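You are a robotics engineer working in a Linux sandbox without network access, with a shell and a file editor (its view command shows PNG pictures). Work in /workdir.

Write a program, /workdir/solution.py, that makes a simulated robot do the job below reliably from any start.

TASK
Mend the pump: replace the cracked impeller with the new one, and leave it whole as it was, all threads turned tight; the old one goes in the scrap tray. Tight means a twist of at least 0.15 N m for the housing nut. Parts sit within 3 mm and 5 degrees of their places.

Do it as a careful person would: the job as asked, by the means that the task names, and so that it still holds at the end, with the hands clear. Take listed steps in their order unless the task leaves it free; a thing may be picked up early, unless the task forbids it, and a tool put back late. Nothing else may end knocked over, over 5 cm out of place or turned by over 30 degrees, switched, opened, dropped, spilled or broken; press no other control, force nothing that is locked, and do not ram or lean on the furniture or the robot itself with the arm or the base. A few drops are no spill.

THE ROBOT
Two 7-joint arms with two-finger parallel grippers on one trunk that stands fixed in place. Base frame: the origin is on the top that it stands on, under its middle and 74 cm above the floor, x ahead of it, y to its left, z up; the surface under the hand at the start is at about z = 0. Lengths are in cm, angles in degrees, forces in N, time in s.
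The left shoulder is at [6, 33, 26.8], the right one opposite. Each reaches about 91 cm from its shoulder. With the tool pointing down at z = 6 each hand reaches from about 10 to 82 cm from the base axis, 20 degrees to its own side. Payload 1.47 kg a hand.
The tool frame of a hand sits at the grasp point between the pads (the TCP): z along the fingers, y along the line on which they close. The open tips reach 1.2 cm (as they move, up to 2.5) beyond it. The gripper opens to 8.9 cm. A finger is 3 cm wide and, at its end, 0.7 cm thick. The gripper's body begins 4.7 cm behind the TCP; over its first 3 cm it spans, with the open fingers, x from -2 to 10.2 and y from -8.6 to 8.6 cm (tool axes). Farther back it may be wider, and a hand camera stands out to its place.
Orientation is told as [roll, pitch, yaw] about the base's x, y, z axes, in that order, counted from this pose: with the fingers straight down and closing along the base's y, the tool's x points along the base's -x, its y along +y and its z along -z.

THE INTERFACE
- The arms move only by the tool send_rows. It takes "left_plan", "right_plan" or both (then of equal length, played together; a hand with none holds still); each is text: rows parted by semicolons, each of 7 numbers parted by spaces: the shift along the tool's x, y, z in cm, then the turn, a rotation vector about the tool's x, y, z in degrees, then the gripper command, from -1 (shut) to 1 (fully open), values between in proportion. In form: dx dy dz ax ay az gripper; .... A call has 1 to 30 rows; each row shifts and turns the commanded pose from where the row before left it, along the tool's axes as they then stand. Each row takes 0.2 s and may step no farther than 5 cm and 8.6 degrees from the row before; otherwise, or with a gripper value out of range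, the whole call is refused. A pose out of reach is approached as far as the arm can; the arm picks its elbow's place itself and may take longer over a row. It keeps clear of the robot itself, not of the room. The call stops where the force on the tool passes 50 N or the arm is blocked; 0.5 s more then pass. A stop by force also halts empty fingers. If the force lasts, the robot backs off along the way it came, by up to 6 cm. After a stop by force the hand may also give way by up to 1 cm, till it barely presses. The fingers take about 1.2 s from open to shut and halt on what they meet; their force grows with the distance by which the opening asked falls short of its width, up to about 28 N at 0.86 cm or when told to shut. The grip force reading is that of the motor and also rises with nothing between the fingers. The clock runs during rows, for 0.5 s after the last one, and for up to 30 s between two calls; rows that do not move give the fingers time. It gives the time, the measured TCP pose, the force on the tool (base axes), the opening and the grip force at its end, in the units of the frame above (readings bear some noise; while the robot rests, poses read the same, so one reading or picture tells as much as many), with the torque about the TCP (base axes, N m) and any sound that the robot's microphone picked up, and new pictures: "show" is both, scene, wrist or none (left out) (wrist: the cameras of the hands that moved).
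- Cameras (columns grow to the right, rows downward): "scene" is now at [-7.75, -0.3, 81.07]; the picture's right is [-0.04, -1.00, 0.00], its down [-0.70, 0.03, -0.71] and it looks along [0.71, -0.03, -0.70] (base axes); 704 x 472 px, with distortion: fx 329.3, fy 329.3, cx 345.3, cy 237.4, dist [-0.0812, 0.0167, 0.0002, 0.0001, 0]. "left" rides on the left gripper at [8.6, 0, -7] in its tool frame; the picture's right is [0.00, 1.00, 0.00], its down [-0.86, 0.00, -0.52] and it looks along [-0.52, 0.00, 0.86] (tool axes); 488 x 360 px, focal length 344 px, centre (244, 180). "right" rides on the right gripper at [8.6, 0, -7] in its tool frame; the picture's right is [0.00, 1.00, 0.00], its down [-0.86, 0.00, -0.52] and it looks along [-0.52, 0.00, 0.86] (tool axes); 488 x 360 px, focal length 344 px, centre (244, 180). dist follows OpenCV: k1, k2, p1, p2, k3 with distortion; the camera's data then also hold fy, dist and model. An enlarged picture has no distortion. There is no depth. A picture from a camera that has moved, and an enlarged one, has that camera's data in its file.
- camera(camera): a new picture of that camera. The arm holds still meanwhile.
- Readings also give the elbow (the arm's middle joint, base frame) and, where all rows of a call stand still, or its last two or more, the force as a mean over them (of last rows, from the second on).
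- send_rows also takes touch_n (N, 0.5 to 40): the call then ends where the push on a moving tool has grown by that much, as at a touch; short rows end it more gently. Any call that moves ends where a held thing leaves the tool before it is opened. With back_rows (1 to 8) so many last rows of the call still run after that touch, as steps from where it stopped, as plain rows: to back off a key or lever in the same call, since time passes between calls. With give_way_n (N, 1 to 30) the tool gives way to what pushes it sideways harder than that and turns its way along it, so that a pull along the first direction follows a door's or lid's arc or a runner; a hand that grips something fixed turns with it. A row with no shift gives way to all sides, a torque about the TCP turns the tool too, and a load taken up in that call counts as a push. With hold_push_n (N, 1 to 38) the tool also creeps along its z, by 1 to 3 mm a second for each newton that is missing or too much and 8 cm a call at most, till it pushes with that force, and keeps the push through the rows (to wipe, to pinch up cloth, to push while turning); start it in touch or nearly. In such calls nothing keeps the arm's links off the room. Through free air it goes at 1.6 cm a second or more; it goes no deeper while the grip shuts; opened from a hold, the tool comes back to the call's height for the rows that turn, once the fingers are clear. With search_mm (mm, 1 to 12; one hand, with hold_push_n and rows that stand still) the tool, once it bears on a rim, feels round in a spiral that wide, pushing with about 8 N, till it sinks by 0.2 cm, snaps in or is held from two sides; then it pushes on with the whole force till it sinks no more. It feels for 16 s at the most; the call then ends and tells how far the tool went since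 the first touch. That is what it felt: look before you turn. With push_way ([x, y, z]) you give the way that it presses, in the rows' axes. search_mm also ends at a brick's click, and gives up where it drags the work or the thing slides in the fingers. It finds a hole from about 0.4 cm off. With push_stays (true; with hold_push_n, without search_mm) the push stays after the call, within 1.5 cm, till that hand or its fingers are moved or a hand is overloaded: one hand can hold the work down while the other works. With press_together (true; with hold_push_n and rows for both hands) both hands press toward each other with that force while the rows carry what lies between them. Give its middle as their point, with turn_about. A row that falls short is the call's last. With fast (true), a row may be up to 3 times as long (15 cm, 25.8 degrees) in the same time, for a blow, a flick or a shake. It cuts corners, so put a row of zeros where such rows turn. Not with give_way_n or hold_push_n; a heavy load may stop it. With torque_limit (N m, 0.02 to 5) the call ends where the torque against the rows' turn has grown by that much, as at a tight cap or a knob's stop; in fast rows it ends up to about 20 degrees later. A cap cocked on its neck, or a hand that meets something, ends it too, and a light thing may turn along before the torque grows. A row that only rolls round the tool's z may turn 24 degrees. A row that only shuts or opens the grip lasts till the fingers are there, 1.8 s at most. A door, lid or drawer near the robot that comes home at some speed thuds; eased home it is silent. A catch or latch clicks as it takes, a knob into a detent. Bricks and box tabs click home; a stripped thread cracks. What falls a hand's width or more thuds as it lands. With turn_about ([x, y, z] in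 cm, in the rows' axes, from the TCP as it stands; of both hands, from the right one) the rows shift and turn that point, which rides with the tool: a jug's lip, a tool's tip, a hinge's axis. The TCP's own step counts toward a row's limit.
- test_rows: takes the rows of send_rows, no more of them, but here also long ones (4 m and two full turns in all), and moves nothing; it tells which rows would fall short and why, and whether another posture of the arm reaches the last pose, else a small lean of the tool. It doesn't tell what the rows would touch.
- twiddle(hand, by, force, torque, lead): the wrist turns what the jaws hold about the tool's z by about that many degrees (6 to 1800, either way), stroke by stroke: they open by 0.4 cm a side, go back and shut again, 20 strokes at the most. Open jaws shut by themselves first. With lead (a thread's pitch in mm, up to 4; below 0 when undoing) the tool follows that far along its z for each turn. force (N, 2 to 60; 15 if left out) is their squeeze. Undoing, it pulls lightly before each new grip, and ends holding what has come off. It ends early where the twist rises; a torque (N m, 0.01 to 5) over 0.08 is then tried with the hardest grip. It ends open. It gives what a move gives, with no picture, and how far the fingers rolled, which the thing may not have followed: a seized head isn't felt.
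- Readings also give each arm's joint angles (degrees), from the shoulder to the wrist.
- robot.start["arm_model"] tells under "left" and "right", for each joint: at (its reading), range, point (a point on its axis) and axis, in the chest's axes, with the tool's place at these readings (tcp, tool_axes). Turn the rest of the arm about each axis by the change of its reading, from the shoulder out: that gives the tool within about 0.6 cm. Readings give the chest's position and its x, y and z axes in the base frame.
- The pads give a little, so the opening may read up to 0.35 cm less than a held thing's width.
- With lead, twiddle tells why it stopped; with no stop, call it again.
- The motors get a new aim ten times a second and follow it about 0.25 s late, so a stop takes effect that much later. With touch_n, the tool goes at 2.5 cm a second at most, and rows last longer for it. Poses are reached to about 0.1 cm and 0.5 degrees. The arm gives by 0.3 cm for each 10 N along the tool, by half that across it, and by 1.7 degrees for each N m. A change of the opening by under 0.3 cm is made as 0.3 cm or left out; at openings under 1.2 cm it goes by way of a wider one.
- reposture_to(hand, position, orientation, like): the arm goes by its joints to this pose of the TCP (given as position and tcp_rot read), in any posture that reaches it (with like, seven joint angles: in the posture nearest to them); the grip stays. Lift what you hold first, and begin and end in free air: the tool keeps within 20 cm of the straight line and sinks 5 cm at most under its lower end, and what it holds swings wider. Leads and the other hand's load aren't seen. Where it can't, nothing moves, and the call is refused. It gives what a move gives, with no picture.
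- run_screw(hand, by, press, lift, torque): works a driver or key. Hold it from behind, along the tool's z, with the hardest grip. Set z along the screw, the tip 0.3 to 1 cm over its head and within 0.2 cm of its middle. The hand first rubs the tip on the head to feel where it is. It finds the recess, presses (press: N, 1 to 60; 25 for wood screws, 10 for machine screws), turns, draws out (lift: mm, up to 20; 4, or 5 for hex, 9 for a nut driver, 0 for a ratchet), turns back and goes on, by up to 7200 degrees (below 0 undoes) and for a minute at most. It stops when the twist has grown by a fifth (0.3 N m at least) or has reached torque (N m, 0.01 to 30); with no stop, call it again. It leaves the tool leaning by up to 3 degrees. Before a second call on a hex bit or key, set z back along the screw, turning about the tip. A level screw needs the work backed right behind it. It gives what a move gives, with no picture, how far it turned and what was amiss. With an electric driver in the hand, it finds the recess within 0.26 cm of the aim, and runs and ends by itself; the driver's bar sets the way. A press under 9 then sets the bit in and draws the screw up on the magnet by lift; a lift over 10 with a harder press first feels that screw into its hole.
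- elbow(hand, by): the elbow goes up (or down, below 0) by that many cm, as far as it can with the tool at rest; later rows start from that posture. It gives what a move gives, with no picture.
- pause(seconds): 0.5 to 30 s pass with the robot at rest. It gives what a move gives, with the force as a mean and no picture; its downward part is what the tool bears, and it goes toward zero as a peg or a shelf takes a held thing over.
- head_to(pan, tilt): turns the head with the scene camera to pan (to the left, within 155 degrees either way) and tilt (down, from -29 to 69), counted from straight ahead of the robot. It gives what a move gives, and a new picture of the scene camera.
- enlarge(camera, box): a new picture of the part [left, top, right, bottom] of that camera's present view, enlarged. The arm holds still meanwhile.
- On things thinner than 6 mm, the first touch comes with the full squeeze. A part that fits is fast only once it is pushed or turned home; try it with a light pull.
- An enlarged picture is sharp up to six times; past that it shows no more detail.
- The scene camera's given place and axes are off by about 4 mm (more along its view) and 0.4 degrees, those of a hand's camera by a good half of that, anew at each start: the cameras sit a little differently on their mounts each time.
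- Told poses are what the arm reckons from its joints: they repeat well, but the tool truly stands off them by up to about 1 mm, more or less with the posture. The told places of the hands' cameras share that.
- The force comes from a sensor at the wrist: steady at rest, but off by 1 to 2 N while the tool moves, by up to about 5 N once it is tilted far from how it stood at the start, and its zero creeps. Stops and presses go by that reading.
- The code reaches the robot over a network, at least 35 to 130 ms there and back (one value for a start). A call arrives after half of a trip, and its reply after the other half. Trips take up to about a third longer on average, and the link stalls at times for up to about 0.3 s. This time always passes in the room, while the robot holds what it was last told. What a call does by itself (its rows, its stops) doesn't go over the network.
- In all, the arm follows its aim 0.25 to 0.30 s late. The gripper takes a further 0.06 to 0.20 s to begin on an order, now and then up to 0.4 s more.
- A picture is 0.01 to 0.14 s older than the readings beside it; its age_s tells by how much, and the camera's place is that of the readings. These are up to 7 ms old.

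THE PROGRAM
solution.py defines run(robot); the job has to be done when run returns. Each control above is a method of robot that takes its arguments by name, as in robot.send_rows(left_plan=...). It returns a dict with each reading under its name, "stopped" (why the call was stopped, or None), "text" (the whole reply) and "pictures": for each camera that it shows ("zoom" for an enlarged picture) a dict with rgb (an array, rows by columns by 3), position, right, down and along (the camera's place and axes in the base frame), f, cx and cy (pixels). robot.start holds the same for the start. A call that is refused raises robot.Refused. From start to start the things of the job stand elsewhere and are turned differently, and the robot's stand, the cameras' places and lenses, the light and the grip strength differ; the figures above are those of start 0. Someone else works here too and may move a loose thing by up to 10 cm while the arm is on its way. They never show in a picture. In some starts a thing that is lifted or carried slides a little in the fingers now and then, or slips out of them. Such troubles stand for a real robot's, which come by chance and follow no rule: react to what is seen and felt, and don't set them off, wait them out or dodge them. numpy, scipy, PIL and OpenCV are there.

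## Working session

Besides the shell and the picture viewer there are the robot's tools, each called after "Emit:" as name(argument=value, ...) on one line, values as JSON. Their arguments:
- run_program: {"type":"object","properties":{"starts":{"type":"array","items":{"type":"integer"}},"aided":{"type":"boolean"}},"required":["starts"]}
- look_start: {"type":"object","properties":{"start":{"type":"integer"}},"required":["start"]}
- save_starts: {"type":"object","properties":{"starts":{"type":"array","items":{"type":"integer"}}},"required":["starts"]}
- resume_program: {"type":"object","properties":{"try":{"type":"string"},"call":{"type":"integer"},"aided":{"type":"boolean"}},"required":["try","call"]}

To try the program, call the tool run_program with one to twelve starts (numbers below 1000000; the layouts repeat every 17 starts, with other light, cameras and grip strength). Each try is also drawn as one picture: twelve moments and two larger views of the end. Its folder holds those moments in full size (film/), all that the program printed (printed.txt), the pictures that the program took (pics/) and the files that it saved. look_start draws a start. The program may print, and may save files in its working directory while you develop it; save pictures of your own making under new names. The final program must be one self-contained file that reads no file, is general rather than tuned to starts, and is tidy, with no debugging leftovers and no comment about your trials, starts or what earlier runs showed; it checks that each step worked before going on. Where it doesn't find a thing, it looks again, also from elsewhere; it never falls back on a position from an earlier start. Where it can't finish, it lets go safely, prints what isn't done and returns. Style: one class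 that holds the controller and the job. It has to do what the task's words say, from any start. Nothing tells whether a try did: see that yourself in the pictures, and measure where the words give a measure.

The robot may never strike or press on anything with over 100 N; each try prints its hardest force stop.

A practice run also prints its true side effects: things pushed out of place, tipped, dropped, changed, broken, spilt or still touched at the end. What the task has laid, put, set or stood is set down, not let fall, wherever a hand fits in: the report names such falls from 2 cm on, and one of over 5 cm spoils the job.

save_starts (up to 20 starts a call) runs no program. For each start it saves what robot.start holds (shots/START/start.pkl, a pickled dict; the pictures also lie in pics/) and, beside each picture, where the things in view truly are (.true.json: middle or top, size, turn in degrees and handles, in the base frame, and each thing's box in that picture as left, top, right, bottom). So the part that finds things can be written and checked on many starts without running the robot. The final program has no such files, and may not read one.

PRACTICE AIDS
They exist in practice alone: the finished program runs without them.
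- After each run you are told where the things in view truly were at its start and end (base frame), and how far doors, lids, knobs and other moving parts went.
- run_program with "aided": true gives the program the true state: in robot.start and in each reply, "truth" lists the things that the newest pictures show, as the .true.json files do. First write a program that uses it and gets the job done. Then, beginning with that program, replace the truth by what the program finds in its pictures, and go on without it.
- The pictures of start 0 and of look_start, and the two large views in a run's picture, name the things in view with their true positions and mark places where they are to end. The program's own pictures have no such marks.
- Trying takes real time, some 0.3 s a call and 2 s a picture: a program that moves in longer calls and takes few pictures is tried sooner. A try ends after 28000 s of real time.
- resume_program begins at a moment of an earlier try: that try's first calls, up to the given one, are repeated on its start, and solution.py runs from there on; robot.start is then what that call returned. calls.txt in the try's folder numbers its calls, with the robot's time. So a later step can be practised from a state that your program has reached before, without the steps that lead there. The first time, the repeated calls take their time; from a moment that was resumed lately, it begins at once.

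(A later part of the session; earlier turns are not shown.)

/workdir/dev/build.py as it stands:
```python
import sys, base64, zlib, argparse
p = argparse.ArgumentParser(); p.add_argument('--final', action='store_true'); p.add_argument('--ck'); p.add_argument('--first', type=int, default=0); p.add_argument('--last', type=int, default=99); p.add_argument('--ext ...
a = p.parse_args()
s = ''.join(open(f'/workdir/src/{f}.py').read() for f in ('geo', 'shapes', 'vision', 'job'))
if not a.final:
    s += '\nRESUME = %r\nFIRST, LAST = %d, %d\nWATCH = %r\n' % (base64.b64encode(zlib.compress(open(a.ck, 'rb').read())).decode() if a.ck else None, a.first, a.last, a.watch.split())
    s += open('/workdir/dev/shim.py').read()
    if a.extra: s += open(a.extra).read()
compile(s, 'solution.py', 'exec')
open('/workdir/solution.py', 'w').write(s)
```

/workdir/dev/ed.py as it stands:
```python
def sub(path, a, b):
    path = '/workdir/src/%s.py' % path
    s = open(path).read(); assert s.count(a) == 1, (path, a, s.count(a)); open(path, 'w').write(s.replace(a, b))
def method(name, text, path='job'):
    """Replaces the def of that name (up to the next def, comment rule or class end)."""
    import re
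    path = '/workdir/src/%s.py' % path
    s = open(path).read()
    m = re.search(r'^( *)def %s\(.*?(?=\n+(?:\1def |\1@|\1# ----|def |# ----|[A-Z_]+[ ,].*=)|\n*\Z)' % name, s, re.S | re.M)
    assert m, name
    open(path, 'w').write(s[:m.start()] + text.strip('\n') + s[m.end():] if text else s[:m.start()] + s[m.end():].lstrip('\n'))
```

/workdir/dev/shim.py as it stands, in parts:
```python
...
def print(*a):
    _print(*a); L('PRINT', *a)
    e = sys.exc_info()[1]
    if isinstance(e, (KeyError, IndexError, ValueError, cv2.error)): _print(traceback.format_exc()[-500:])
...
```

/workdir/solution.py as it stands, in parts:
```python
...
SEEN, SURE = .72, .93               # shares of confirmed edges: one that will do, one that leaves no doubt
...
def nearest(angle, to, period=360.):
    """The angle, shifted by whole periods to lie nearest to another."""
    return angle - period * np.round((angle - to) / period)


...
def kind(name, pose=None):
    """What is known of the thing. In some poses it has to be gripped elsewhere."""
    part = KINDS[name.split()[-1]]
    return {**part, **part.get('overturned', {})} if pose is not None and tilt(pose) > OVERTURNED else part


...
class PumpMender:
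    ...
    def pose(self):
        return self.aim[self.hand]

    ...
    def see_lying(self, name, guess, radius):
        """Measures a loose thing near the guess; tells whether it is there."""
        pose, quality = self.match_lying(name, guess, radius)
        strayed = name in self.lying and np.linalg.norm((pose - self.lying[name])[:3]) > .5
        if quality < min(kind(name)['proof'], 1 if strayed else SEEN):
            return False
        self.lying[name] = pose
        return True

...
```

```bash
cd /workdir && ls -ld --time-style=full-iso runs/060_start336 runs/060_start347 runs/061* runs/062* solution.py | cut -c20-120; ls -l --time-style=full-iso runs/062_start348 runs/062_start359 | cut -c20-120
python3 - <<'E'
import glob,re
import numpy as np
# in the logged runs: which corner did put_on choose?
for f in sorted(glob.glob('runs/0[56][0189]_*/log.txt')):
    L=open(f).read().split('\n'); on=False; g=None; out=[]
    for i,l in enumerate(L):
        if l.startswith('== step'): on=l.split()[2]=='7'
        if not on: continue
        if l.startswith('    grasp'): g=np.array(re.findall(r'-?\d+\.?\d*(?:e[-+]\d+)?',l),float)
        if l.startswith('> choose pump') and g is not None and not out:
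            goal=np.array(re.findall(r'-?\d+\.?\d*(?:e[-+]\d+)?',L[i+1]),float)
            m=next(x for x in L[i:] if 'match' in x and ' pump ' in x)
            p=np.array(re.findall(r'-?\d+\.?\d*(?:e[-+]\d+)?',m.split('[')[1]),float)
            out=[round((goal[3]+g[3]-p[3]+180)%360-180), goal[6]]
    print(f[5:17],out,end='; ')
E
```

```text
agent  4096 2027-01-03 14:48:35.221900447 +0000 runs/060_start336
agent  4096 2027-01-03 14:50:30.485904660 +0000 runs/060_start347
agent  4096 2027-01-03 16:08:44.390076219 +0000 runs/061_start342
agent  4096 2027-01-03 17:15:33.134222735 +0000 runs/062_start348
agent  4096 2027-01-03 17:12:23.238215794 +0000 runs/062_start349
agent  4096 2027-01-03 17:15:36.838222870 +0000 runs/062_start350
agent  4096 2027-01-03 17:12:56.306217003 +0000 runs/062_start351
agent  4096 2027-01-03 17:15:28.434222563 +0000 runs/062_start352
agent  4096 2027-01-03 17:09:40.918209862 +0000 runs/062_start353
agent  4096 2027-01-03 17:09:34.110209613 +0000 runs/062_start354
agent  4096 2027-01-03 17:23:02.138239146 +0000 runs/062_start355
agent  4096 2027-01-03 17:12:24.238215831 +0000 runs/062_start356
agent  4096 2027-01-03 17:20:19.074233186 +0000 runs/062_start357
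agent  4096 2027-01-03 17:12:36.362216274 +0000 runs/062_start358
agent  4096 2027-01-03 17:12:29.162216011 +0000 runs/062_start359
agent 78429 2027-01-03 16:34:23.437161146 +0000 solution.py


agent   19196 1970-01-01 00:00:00.000000000 +0000 calls.txt
agent    4096 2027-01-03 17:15:32.830222724 +0000 film
agent 1646773 1970-01-01 00:00:00.000000000 +0000 film.png
agent   12288 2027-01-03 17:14:57.977579926 +0000 pics
agent      20 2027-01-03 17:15:02.663922016 +0000 printed.txt
agent   78429 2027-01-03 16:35:29.634826100 +0000 solution.py



agent   18916 1970-01-01 00:00:00.000000000 +0000 calls.txt
agent    4096 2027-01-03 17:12:29.090216008 +0000 film
agent 1829046 1970-01-01 00:00:00.000000000 +0000 film.png
agent   12288 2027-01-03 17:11:56.701641151 +0000 pics
agent     154 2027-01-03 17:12:00.934214979 +0000 printed.txt
agent   78429 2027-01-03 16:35:46.821267516 +0000 solution.py
050_start146 []; 051_start312 [0, np.float64(0.0)]; 051_start313 [0, np.float64(0.0)]; 051_start314 [0, np.float64(0.0)]; 051_start315 [1, np.float64(0.0)]; 051_start316 [0, np.float64(0.175)]; 051_start317 [1, np.float64(0.0)]; 051_start318 [0, np.float64(0.0)]; 051_start319 [0, np.float64(0.0)]; 051_start320 [0, np.float64(0.0)]; 051_start321 [0, np.float64(0.0)]; 051_start322 [0, np.float64(0.0)]; 051_start323 [0, np.float64(0.0)]; 058_start324 [0, np.float64(0.0)]; 058_start325 [0, np.float64(0.0)]; 058_start326 []; 058_start327 [0, np.float64(0.0)]; 058_start328 [0, np.float64(0.0)]; 058_start329 [0, np.float64(0.0)]; 058_start330 [-1, np.float64(0.0)]; 058_start331 [0, np.float64(0.0)]; 058_start332 [0, np.float64(0.0)]; 058_start333 [0, np.float64(0.0)]; 058_start334 [0, np.float64(0.0)]; 058_start335 [0, np.float64(0.0)]; 059_start326 [0, np.float64(0.0)]; 060_start336 [0, np.float64(0.0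)]; 060_start337 [0, np.float64(0.0)]; 060_start338 [0, np.float64(0.0)]; 060_start339 [0, np.float64(0.0)]; 060_start340 [0, np.float64(0.0)]; 060_start341 [0, np.float64(0.0)]; 060_start342 [0, np.float64(0.0)]; 060_start343 [0, np.float64(0.0)]; 060_start344 [0, np.float64(0.0)]; 060_start345 [0, np.float64(0.0)]; 060_start346 [0, np.float64(0.0)]; 060_start347 [0, np.float64(0.0)]; 061_start342 []; 
```

```bash
cd /workdir && cp solution.py /tmp/solution_v14_final.py && python3 - <<'E'
exec(open('dev/ed.py').read())
sub('job',"""        strayed = name in self.lying and np.linalg.norm((pose - self.lying[name])[:3]) > .5
        if quality < min(kind(name)['proof'], 1 if strayed else SEEN):
            return False
""","""        last = self.lying.get(name, pose)
        strayed = np.linalg.norm((pose - last)[:3]) > .5
        if quality < min(kind(name)['proof'], 1 if strayed else SEEN):
            return False
        if name == 'housing':       # its corners look alike, so it is taken to have turned the least
            pose[3] = nearest(pose[3], last[3], kind(name)['period'])
""")
E
python3 dev/build.py --final && diff /tmp/solution_v14_final.py solution.py; awk 'length>120' solution.py | wc -l; python3 -c "import solution"; cp -r src /tmp/src_v15; md5sum solution.py
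```

```text
1059c1059,1060
<         strayed = name in self.lying and np.linalg.norm((pose - self.lying[name])[:3]) > .5
---
>         last = self.lying.get(name, pose)
>         strayed = np.linalg.norm((pose - last)[:3]) > .5
1061a1063,1064
>         if name == 'housing':       # its corners look alike, so it is taken to have turned the least
>             pose[3] = nearest(pose[3], last[3], kind(name)['period'])
0
38c3a53b7e86b4d6834b56f541418799  solution.py
```

Emit:
run_program(starts=[350,360,361,362,363,364,365,366,367,368,369,370])

```text
start 350: the program ran to its end; ended at 1215 s after 804 calls; force stops 0; side effects: none; picture: runs/063_start350/film.png
truly, at the start (base frame, cm): impeller middle [16.1, -3.9, 1.6], turned 147.0 degrees; pump housing middle [32.2, -15.0, 9.9], turned -90.0 degrees; housing nut middle [35.6, -15.0, 11.5], turned -90.0 degrees; housing nut middle [28.7, -11.0, 11.5], turned -90.0 degrees; housing nut middle [28.7, -19.0, 11.5], turned -90.0 degrees; scrap tray top [35.4, 3.2, 1.3], turned -86.0 degrees; scrap tray middle [35.4, 3.2, 2.3], turned -86.0 degrees; striped t-shirt middle [61.9, -28.0, 3.9], its own corners (two of the hem, then the upper outer ends) [[69.9, -28.4, 0.6], [62.3, -30.3, 0.5], [60.2, -18.2, 0.5], [67.9, -35.3, 0.7]], the middle of its top edge [52.8, -22.7, 0.5], 17% lying open; white washing basket middle [62.7, -27.0, 4.5], turned -90.0 degrees; water pump body middle [31.0, -15.0, 6.4], turned -90.0 degrees; water pump kit board middle [33.0, -15.0, 0.5], turned -90.0 degrees; water pump leaflet middle [60.2, 15.3, 13.3], turned -91.0 degrees
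truly, at the end (base frame, cm): pump housing middle [32.3, -14.8, 9.9], turned -90.0 degrees; housing nut middle [35.7, -14.9, 11.5], turned -81.0 degrees; housing nut middle [28.8, -10.9, 11.5], turned -7.0 degrees; housing nut middle [28.8, -18.9, 11.5], turned 91.0 degrees; cracked impeller middle [35.5, 3.1, 2.4], turned -120.0 degrees; scrap tray top [35.5, 3.2, 1.3], turned -86.0 degrees
The pump is mended.

start 360: the program ran to its end; ended at 1361 s after 874 calls; force stops 0; side effects: none; picture: runs/063_start360/film.png
truly, at the start (base frame, cm): impeller middle [18.7, -7.6, 2.0], turned 93.0 degrees; pump housing middle [27.2, -20.0, 9.9], turned -90.0 degrees; housing nut middle [30.6, -20.0, 11.5], turned -90.0 degrees; housing nut middle [23.7, -16.0, 11.5], turned -90.0 degrees; housing nut middle [23.7, -24.0, 11.5], turned -90.0 degrees; scrap tray top [30.8, -2.4, 1.3], turned 5.0 degrees; water pump leaflet middle [55.2, 7.9, 13.3], turned -91.0 degrees; scrap tray middle [30.8, -2.4, 2.3], turned 5.0 degrees; striped t-shirt middle [56.8, -33.0, 3.9], its own corners (two of the hem, then the upper outer ends) [[64.9, -33.5, 0.6], [57.3, -35.3, 0.5], [55.2, -23.2, 0.5], [62.9, -40.3, 0.7]], the middle of its top edge [47.8, -27.7, 0.5], 17% lying open; white washing basket middle [57.7, -32.0, 4.5], turned -90.0 degrees; water pump body middle [26.0, -20.0, 6.4], turned -90.0 degrees; water pump kit board middle [28.0, -20.0, 0.5], turned -90.0 degrees
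truly, at the end (base frame, cm): pump housing middle [27.2, -20.3, 9.9], turned -90.0 degrees; housing nut middle [30.6, -20.2, 11.5], turned -87.0 degrees; housing nut middle [23.7, -16.2, 11.5], turned -51.0 degrees; housing nut middle [23.7, -24.2, 11.5], turned 61.0 degrees; cracked impeller middle [30.8, -2.5, 2.4], turned -150.0 degrees; scrap tray top [30.8, -2.5, 1.3], turned 5.0 degrees
To put the housing back: the housing is not where it was seen.
To run the second nut down: the second nut slipped out of the fingers.
To run the second nut down: the second nut slipped out of the fingers.
The pump is mended.

start 361: the program ran to its end; ended at 1263 s after 881 calls; force stops 0; side effects: none; picture: runs/063_start361/film.png
truly, at the start (base frame, cm): impeller middle [75.5, 13.1, 1.7], turned -140.0 degrees; pump housing middle [60.0, -2.2, 9.9], turned -180.0 degrees; housing nut middle [60.0, -5.6, 11.5], turned -180.0 degrees; housing nut middle [64.0, 1.3, 11.5], turned -180.0 degrees; housing nut middle [56.0, 1.3, 11.5], turned -180.0 degrees; scrap tray top [81.5, -9.0, 1.3], turned 180.0 degrees; striped t-shirt middle [47.0, -31.8, 3.9], its own corners (two of the hem, then the upper outer ends) [[46.5, -39.9, 0.6], [44.7, -32.3, 0.5], [56.8, -30.2, 0.5], [39.7, -37.9, 0.7]], the middle of its top edge [52.3, -22.8, 0.5], 17% lying open; white washing basket middle [48.0, -32.7, 4.5], turned 180.0 degrees; water pump body middle [60.0, -1.0, 6.4], turned 180.0 degrees; water pump kit board middle [60.0, -3.0, 0.5], turned 180.0 degrees
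truly, at the end (base frame, cm): impeller middle [59.9, -1.1, 8.6], turned -45.0 degrees; pump housing middle [60.0, -2.2, 9.9], turned -180.0 degrees; housing nut middle [59.9, -5.7, 11.5], turned -53.0 degrees; housing nut middle [63.9, 1.2, 11.5], turned -49.0 degrees; housing nut middle [55.9, 1.2, 11.5], turned 174.0 degrees; cracked impeller middle [82.1, -8.8, 2.4], turned 120.0 degrees; scrap tray top [81.5, -9.0, 1.3], turned -180.0 degrees; red enamel mug middle [15.5, -81.6, 16.0], turned -160.0 degrees; long gas lighter middle [-3.3, -75.0, 13.2], turned 0.0 degrees; striped t-shirt middle [47.0, -31.8, 3.9], its own corners (two of the hem, then the upper outer ends) [[46.5, -39.9, 0.6], [44.7, -32.3, 0.5], [56.8, -30.2, 0.5], [39.7, -37.9, 0.7]], the middle of its top edge [52.3, -22.8, 0.5], 17% lying open; white washing basket middle [48.0, -32.7, 4.5], turned 180.0 degrees
To fit the new impeller: the new impeller was missed by the fingers.
The pump is mended.

start 362: the program ran to its end; ended at 1302 s after 905 calls; force stops 0; side effects: none; picture: runs/063_start362/film.png
truly, at the start (base frame, cm): impeller middle [15.3, 15.0, 1.1], turned 175.0 degrees; pump housing middle [32.2, 0.0, 9.9], turned -90.0 degrees; housing nut middle [35.6, 0.0, 11.5], turned -90.0 degrees; housing nut middle [28.7, 4.0, 11.5], turned -90.0 degrees; housing nut middle [28.7, -4.0, 11.5], turned -90.0 degrees; scrap tray top [39.0, 21.5, 1.3], turned -90.0 degrees; scrap tray middle [39.0, 21.5, 2.3], turned -90.0 degrees; water pump leaflet middle [60.8, 32.1, 13.3], turned -89.0 degrees; water pump body middle [31.0, 0.0, 6.4], turned -90.0 degrees; water pump kit board middle [33.0, 0.0, 0.5], turned -90.0 degrees
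truly, at the end (base frame, cm): pump housing middle [32.1, -0.1, 9.9], turned -90.0 degrees; housing nut middle [35.6, -0.1, 11.5], turned -5.0 degrees; housing nut middle [28.7, 3.9, 11.5], turned -84.0 degrees; housing nut middle [28.6, -4.1, 11.5], turned -16.0 degrees; cracked impeller middle [39.0, 21.4, 2.4], turned 120.0 degrees; scrap tray top [39.0, 21.5, 1.3], turned -90.0 degrees
To put the housing back: the housing slipped out of the fingers.
To run the first nut down: the first nut does not find its seat.
The pump is mended.

start 363: the program ran to its end; ended at 1254 s after 822 calls; force stops 0; side effects: none; picture: runs/063_start363/film.png
truly, at the start (base frame, cm): impeller middle [11.8, -10.8, 1.7], turned -125.0 degrees; pump housing middle [27.2, -20.0, 9.9], turned -90.0 degrees; housing nut middle [30.6, -20.0, 11.5], turned -90.0 degrees; housing nut middle [23.7, -16.0, 11.5], turned -90.0 degrees; housing nut middle [23.7, -24.0, 11.5], turned -90.0 degrees; scrap tray top [25.7, -1.8, 1.3], turned 62.0 degrees; scrap tray middle [25.7, -1.8, 2.3], turned 62.0 degrees; striped t-shirt middle [56.9, -33.0, 3.9], its own corners (two of the hem, then the upper outer ends) [[64.9, -33.4, 0.6], [57.3, -35.3, 0.5], [55.2, -23.2, 0.5], [62.9, -40.3, 0.7]], the middle of its top edge [47.8, -27.7, 0.5], 17% lying open; water pump body middle [26.0, -20.0, 6.4], turned -90.0 degrees; water pump leaflet middle [57.1, 6.3, 13.3], turned -89.0 degrees; white washing basket middle [57.7, -32.0, 4.5], turned -90.0 degrees; water pump kit board middle [28.0, -20.0, 0.5], turned -90.0 degrees
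truly, at the end (base frame, cm): pump housing middle [27.1, -20.1, 9.9], turned -90.0 degrees; housing nut middle [30.6, -20.1, 11.5], turned -112.0 degrees; housing nut middle [23.7, -16.1, 11.5], turned -46.0 degrees; housing nut middle [23.6, -24.1, 11.5], turned -19.0 degrees; cracked impeller middle [25.6, -1.7, 2.4], turned -150.0 degrees; scrap tray top [25.7, -1.8, 1.3], turned 62.0 degrees
The pump is mended.

start 364: the program ran to its end; ended at 1144 s after 794 calls; force stops 0; side effects: none; picture: runs/063_start364/film.png
truly, at the start (base frame, cm): impeller middle [13.6, 6.1, 2.0], turned 27.0 degrees; pump housing middle [27.2, -5.0, 9.9], turned -90.0 degrees; housing nut middle [30.6, -5.0, 11.5], turned -90.0 degrees; housing nut middle [23.7, -1.0, 11.5], turned -90.0 degrees; housing nut middle [23.7, -9.0, 11.5], turned -90.0 degrees; scrap tray top [34.0, 16.5, 1.3], turned -90.0 degrees; striped t-shirt middle [56.9, -18.0, 3.9], its own corners (two of the hem, then the upper outer ends) [[64.9, -18.4, 0.6], [57.3, -20.3, 0.5], [55.2, -8.2, 0.5], [62.9, -25.3, 0.7]], the middle of its top edge [47.8, -12.7, 0.5], 17% lying open; white washing basket middle [57.7, -17.0, 4.5], turned -90.0 degrees; water pump body middle [26.0, -5.0, 6.4], turned -90.0 degrees; water pump leaflet middle [54.8, 21.0, 13.3], turned -90.0 degrees; scrap tray middle [34.0, 16.5, 2.3], turned -90.0 degrees; water pump kit board middle [28.0, -5.0, 0.5], turned -90.0 degrees
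truly, at the end (base frame, cm): pump housing middle [27.4, -5.0, 9.9], turned -90.0 degrees; housing nut middle [30.7, -5.0, 11.5], turned -102.0 degrees; housing nut middle [23.8, -1.0, 11.5], turned -102.0 degrees; housing nut middle [23.8, -8.9, 11.5], turned -72.0 degrees; cracked impeller middle [34.1, 16.5, 2.4], turned -30.0 degrees; scrap tray top [34.0, 16.5, 1.3], turned -90.0 degrees
The pump is mended.

start 365: the program ran to its end; ended at 1334 s after 896 calls; force stops 0; side effects: none; picture: runs/063_start365/film.png
truly, at the start (base frame, cm): impeller middle [69.6, 11.6, 2.0], turned -144.0 degrees; pump housing middle [60.0, -2.2, 9.9], turned -180.0 degrees; housing nut middle [60.0, -5.6, 11.5], turned -180.0 degrees; housing nut middle [64.0, 1.3, 11.5], turned -180.0 degrees; housing nut middle [56.0, 1.3, 11.5], turned -180.0 degrees; scrap tray top [81.5, -9.0, 1.3], turned -180.0 degrees; water pump body middle [60.0, -1.0, 6.4], turned -180.0 degrees; water pump kit board middle [60.0, -3.0, 0.5], turned -180.0 degrees; striped t-shirt middle [47.0, -31.8, 3.9], its own corners (two of the hem, then the upper outer ends) [[46.5, -39.9, 0.6], [44.7, -32.3, 0.5], [56.8, -30.2, 0.5], [39.7, -37.9, 0.7]], the middle of its top edge [52.3, -22.8, 0.5], 17% lying open; white washing basket middle [48.0, -32.7, 4.5], turned 180.0 degrees
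truly, at the end (base frame, cm): impeller middle [60.1, -1.0, 8.6], turned 44.0 degrees; pump housing middle [60.1, -2.1, 9.9], turned 180.0 degrees; housing nut middle [60.1, -5.6, 11.5], turned -137.0 degrees; housing nut middle [64.1, 1.3, 11.5], turned 68.0 degrees; housing nut middle [56.1, 1.3, 11.5], turned -51.0 degrees; cracked impeller middle [82.0, -8.8, 2.4], turned 118.0 degrees; scrap tray top [81.5, -9.0, 1.3], turned 180.0 degrees; blue enamel mug middle [33.4, -79.8, 16.0], turned -30.0 degrees; egg middle [55.0, -77.0, 14.1], turned 20.0 degrees; striped t-shirt middle [47.0, -31.8, 3.9], its own corners (two of the hem, then the upper outer ends) [[46.5, -39.9, 0.6], [44.7, -32.3, 0.5], [56.8, -30.2, 0.5], [39.7, -37.9, 0.7]], the middle of its top edge [52.3, -22.8, 0.5], 17% lying open; white washing basket middle [48.0, -32.7, 4.5], turned 180.0 degrees
To run the first nut down: the first nut was missed by the fingers.
The pump is mended.

start 366: the program ran to its end; ended at 1147 s after 804 calls; force stops 0; side effects: none; picture: runs/063_start366/film.png
truly, at the start (base frame, cm): impeller middle [26.0, 14.8, 2.0], turned 132.0 degrees; pump housing middle [32.2, -5.0, 9.9], turned -90.0 degrees; housing nut middle [35.6, -5.0, 11.5], turned -90.0 degrees; housing nut middle [28.7, -1.0, 11.5], turned -90.0 degrees; housing nut middle [28.7, -9.0, 11.5], turned -90.0 degrees; scrap tray top [39.0, 16.5, 1.3], turned -90.0 degrees; water pump body middle [31.0, -5.0, 6.4], turned -90.0 degrees; water pump leaflet middle [60.0, 21.1, 13.3], turned -91.0 degrees; striped t-shirt middle [61.9, -18.0, 3.9], its own corners (two of the hem, then the upper outer ends) [[69.9, -18.4, 0.6], [62.3, -20.3, 0.5], [60.2,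 -8.2, 0.5], [67.9, -25.3, 0.7]], the middle of its top edge [52.8, -12.7, 0.5], 17% lying open; scrap tray middle [39.0, 16.5, 2.3], turned -90.0 degrees; water pump kit board middle [33.0, -5.0, 0.5], turned -90.0 degrees; white washing basket middle [62.7, -17.0, 4.5], turned -90.0 degrees
truly, at the end (base frame, cm): pump housing middle [32.1, -5.1, 9.9], turned -90.0 degrees; housing nut middle [35.5, -5.1, 11.5], turned 26.0 degrees; housing nut middle [28.6, -1.1, 11.5], turned 14.0 degrees; housing nut middle [28.6, -9.1, 11.5], turned -84.0 degrees; cracked impeller middle [39.1, 16.7, 2.4], turned -29.0 degrees; scrap tray top [39.0, 16.5, 1.3], turned -90.0 degrees
The pump is mended.

start 367: the program ran to its end; ended at 1171 s after 816 calls; force stops 0; side effects: none; picture: runs/063_start367/film.png
truly, at the start (base frame, cm): impeller middle [16.1, -3.9, 1.6], turned 147.0 degrees; pump housing middle [32.2, -15.0, 9.9], turned -90.0 degrees; housing nut middle [35.6, -15.0, 11.5], turned -90.0 degrees; housing nut middle [28.7, -11.0, 11.5], turned -90.0 degrees; housing nut middle [28.7, -19.0, 11.5], turned -90.0 degrees; scrap tray top [35.4, 3.2, 1.3], turned -86.0 degrees; water pump body middle [31.0, -15.0, 6.4], turned -90.0 degrees; water pump leaflet middle [60.2, 15.3, 13.3], turned -91.0 degrees; water pump kit board middle [33.0, -15.0, 0.5], turned -90.0 degrees; striped t-shirt middle [61.9, -28.0, 3.9], its own corners (two of the hem, then the upper outer ends) [[69.9, -28.4, 0.6], [62.3, -30.3, 0.5], [60.2, -18.2, 0.5], [67.9, -35.3, 0.7]], the middle of its top edge [52.8, -22.7, 0.5], 17% lying open; scrap tray middle [35.4, 3.2, 2.3], turned -86.0 degrees; white washing basket middle [62.7, -27.0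, 4.5], turned -90.0 degrees
truly, at the end (base frame, cm): impeller middle [31.1, -15.1, 8.6], turned -180.0 degrees; pump housing middle [32.3, -15.1, 9.9], turned -90.0 degrees; housing nut middle [35.7, -15.1, 11.5], turned 81.0 degrees; housing nut middle [28.8, -11.1, 11.5], turned 25.0 degrees; housing nut middle [28.8, -19.0, 11.5], turned -23.0 degrees; cracked impeller middle [35.4, 3.2, 2.4], turned -120.0 degrees; scrap tray top [35.4, 3.2, 1.3], turned -86.0 degrees
The pump is mended.

start 368: the program ran to its end; ended at 1277 s after 889 calls; force stops 0; side effects: none; picture: runs/063_start368/film.png
truly, at the start (base frame, cm): impeller middle [69.4, 13.9, 1.6], turned 109.0 degrees; pump housing middle [60.0, -2.2, 9.9], turned -180.0 degrees; housing nut middle [60.0, -5.6, 11.5], turned -180.0 degrees; housing nut middle [64.0, 1.3, 11.5], turned -180.0 degrees; housing nut middle [56.0, 1.3, 11.5], turned -180.0 degrees; scrap tray top [81.5, -9.0, 1.3], turned 180.0 degrees; striped t-shirt middle [47.0, -31.8, 3.9], its own corners (two of the hem, then the upper outer ends) [[46.5, -39.9, 0.6], [44.7, -32.3, 0.5], [56.8, -30.2, 0.5], [39.7, -37.9, 0.7]], the middle of its top edge [52.3, -22.8, 0.5], 17% lying open; white washing basket middle [48.0, -32.7, 4.5], turned 180.0 degrees; water pump body middle [60.0, -1.0, 6.4], turned 180.0 degrees; water pump kit board middle [60.0, -3.0, 0.5], turned 180.0 degrees
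truly, at the end (base frame, cm): impeller middle [60.2, -1.0, 8.6], turned 45.0 degrees; pump housing middle [60.2, -2.2, 9.9], turned 180.0 degrees; housing nut middle [60.1, -5.6, 11.5], turned -54.0 degrees; housing nut middle [64.2, 1.2, 11.5], turned -50.0 degrees; housing nut middle [56.2, 1.3, 11.5], turned 179.0 degrees; cracked impeller middle [82.2, -9.0, 2.4], turned 118.0 degrees; scrap tray top [81.6, -9.0, 1.3], turned 180.0 degrees; blue enamel mug middle [33.4, -79.8, 16.0], turned -30.0 degrees; red enamel mug middle [15.5, -81.6, 16.0], turned -160.0 degrees; egg middle [55.0, -77.0, 14.1], turned 20.0 degrees; striped t-shirt middle [47.0, -31.8, 3.9], its own corners (two of the hem, then the upper outer ends) [[46.5, -39.9, 0.6], [44.7, -32.3, 0.5], [56.8, -30.2, 0.5], [39.7, -37.9, 0.7]], the middle of its top edge [52.3, -22.8, 0.5], 17% lying open; white washing basket middle [48.0, -32.7, 4.5], turned 180.0 degrees
To fit the new impeller: the new impeller is not where it was seen.
The pump is mended.

start 369: the program ran to its end; ended at 1180 s after 808 calls; force stops 0; side effects: none; picture: runs/063_start369/film.png
truly, at the start (base frame, cm): impeller middle [26.6, 11.8, 2.0], turned -128.0 degrees; pump housing middle [32.2, -5.0, 9.9], turned -90.0 degrees; housing nut middle [35.6, -5.0, 11.5], turned -90.0 degrees; housing nut middle [28.7, -1.0, 11.5], turned -90.0 degrees; housing nut middle [28.7, -9.0, 11.5], turned -90.0 degrees; scrap tray top [39.0, 16.5, 1.3], turned -90.0 degrees; scrap tray middle [39.0, 16.5, 2.3], turned -90.0 degrees; water pump leaflet middle [60.9, 22.1, 13.3], turned -92.0 degrees; water pump body middle [31.0, -5.0, 6.4], turned -90.0 degrees; striped t-shirt middle [61.9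, -18.0, 3.9], its own corners (two of the hem, then the upper outer ends) [[69.9, -18.4, 0.6], [62.3, -20.3, 0.5], [60.2, -8.2, 0.5], [67.9, -25.3, 0.7]], the middle of its top edge [52.8, -12.7, 0.5], 17% lying open; water pump kit board middle [33.0, -5.0, 0.5], turned -90.0 degrees; white washing basket middle [62.7, -17.0, 4.5], turned -90.0 degrees
truly, at the end (base frame, cm): pump housing middle [32.3, -4.8, 9.9], turned -90.0 degrees; housing nut middle [35.7, -4.9, 11.5], turned -120.0 degrees; housing nut middle [28.8, -0.8, 11.5], turned -38.0 degrees; housing nut middle [28.8, -8.8, 11.5], turned -44.0 degrees; cracked impeller middle [39.0, 16.4, 2.4], turned -30.0 degrees; scrap tray top [39.0, 16.6, 1.3], turned -90.0 degrees
The pump is mended.

start 370: the program ran to its end; ended at 1142 s after 812 calls; force stops 0; side effects: none; picture: runs/063_start370/film.png
truly, at the start (base frame, cm): impeller middle [12.7, 6.5, 1.1], turned -49.0 degrees; pump housing middle [32.2, -10.0, 9.9], turned -90.0 degrees; housing nut middle [35.6, -10.0, 11.5], turned -90.0 degrees; housing nut middle [28.7, -6.0, 11.5], turned -90.0 degrees; housing nut middle [28.7, -14.0, 11.5], turned -90.0 degrees; scrap tray top [39.0, 11.5, 1.3], turned -90.0 degrees; water pump body middle [31.0, -10.0, 6.4], turned -90.0 degrees; water pump kit board middle [33.0, -10.0, 0.5], turned -90.0 degrees; scrap tray middle [39.0, 11.5, 2.3], turned -90.0 degrees; water pump leaflet middle [59.6, 23.7, 13.3], turned -90.0 degrees; striped t-shirt middle [61.9, -23.0, 3.9], its own corners (two of the hem, then the upper outer ends) [[69.9, -23.4, 0.6], [62.3, -25.3, 0.5], [60.2, -13.2, 0.5], [67.9, -30.3, 0.7]], the middle of its top edge [52.8, -17.7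, 0.5], 17% lying open; white washing basket middle [62.7, -22.0, 4.5], turned -90.0 degrees
truly, at the end (base frame, cm): pump housing middle [32.3, -9.9, 9.9], turned -90.0 degrees; housing nut middle [35.7, -9.9, 11.5], turned 77.0 degrees; housing nut middle [28.8, -5.9, 11.5], turned -16.0 degrees; housing nut middle [28.8, -13.9, 11.5], turned 69.0 degrees; cracked impeller middle [39.1, 11.5, 2.4], turned -120.0 degrees; scrap tray top [39.0, 11.5, 1.3], turned -90.0 degrees
The pump is mended.
```

```bash
cd /workdir && cp solution.py /tmp/solution_v15_final.py && python3 - <<'E'
import cv2, numpy as np, glob, json
cells=[]
for d in sorted(glob.glob('runs/063_*')):
    fs=sorted(glob.glob(d+'/pics/*_zoom.png'),key=lambda f:int(f.split('/')[-1].split('_')[0]))
    best=None
    for f in fs:
        im=cv2.resize(cv2.imread(f),(244,180)); h=cv2.cvtColor(im,cv2.COLOR_BGR2HSV)[50:130,80:164]
        if ((h[...,0]>100)&(h[...,0]<125)&(h[...,1]>80)).mean()>.25: best=im
    end=cv2.resize(cv2.imread(fs[-2]),(244,180))
    c=np.hstack([best,end]); cv2.putText(c,d[-3:],(5,20),0,.7,(0,255,255),2); cells.append(c)
cv2.imwrite('/tmp/m063.png',np.vstack([np.hstack(cells[i:i+3]) for i in range(0,12,3)]))
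ends=[]
for d in sorted(glob.glob('runs/063_*')):
    im=cv2.resize(cv2.imread(d+'/film.png')[400:600,970:1270],(420,280)); cv2.putText(im,d[-3:],(360,270),0,.7,(0,255,255),2); ends.append(im)
cv2.imwrite('/tmp/e063.png',np.vstack([np.hstack(ends[i:i+4]) for i in range(0,12,4)]))
E
tail -n 3 runs/063_start362/calls.txt runs/063_start368/calls.txt | cut -c1-120
```

```text
==> runs/063_start362/calls.txt <==
903 1296.4 s enlarge
904 1296.5 s test_rows
905 1302.1 s send_rows

==> runs/063_start368/calls.txt <==
887 1271.6 s enlarge
888 1271.7 s test_rows
889 1277.2 s send_rows
```

View /tmp/m063.png

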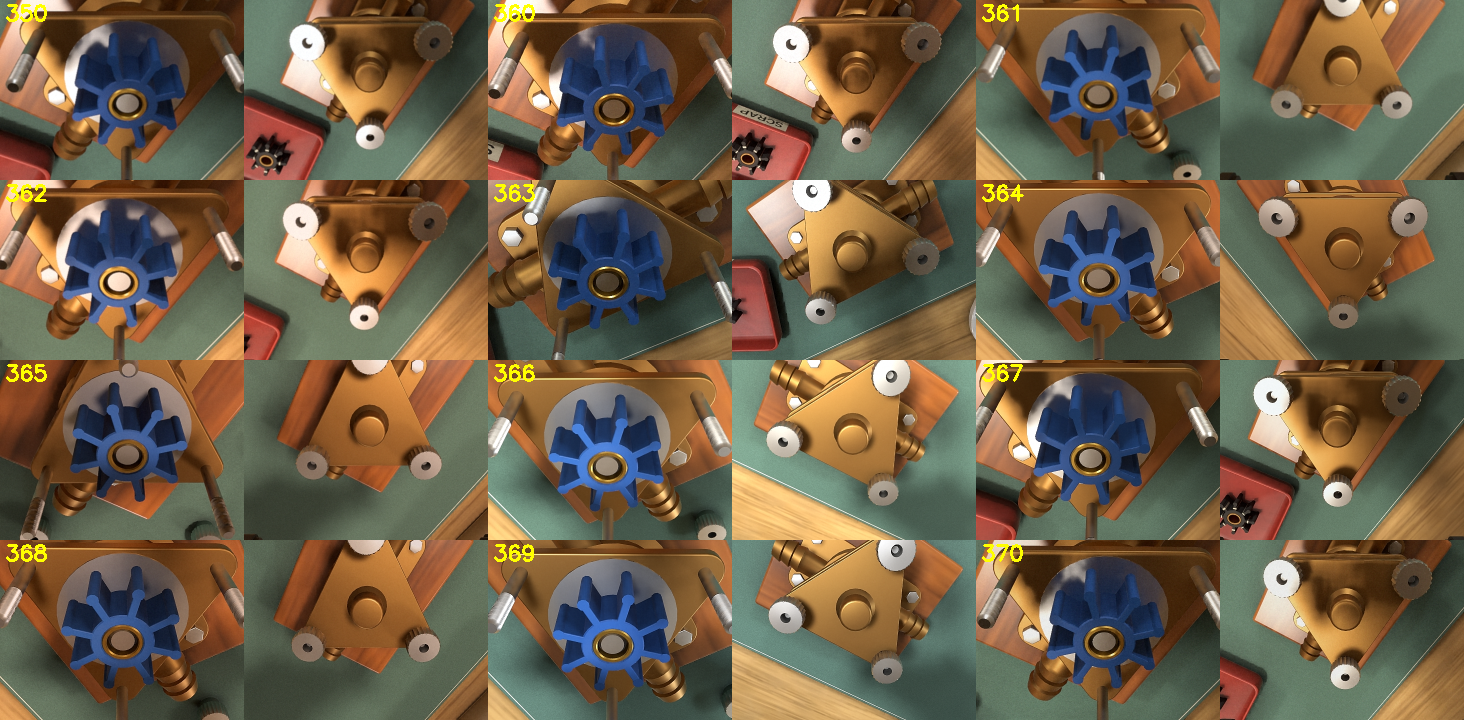

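View /tmp/e063.png

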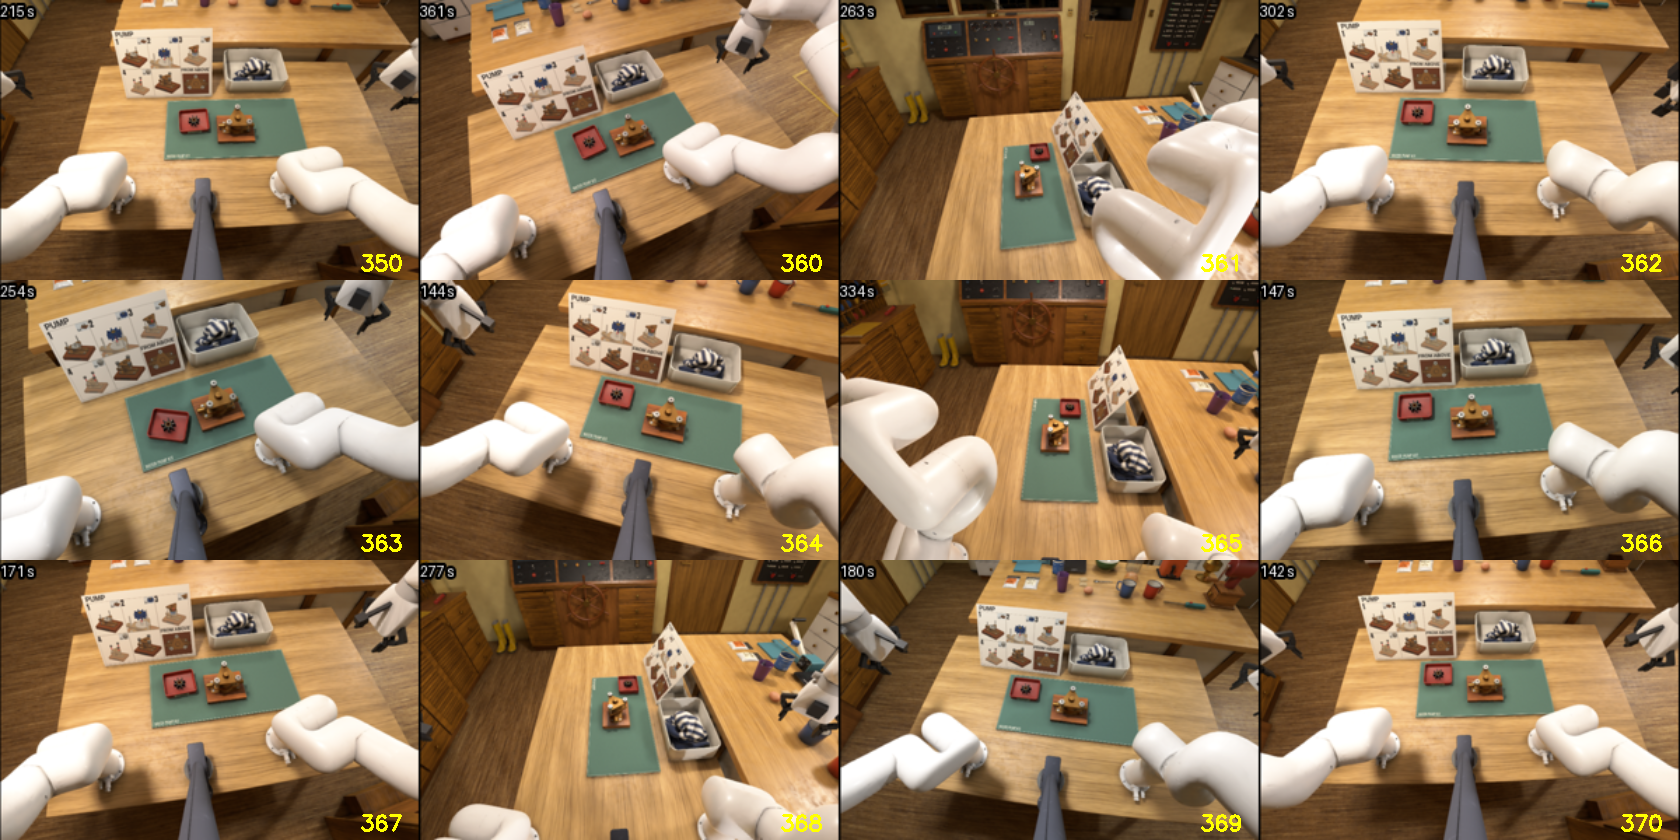

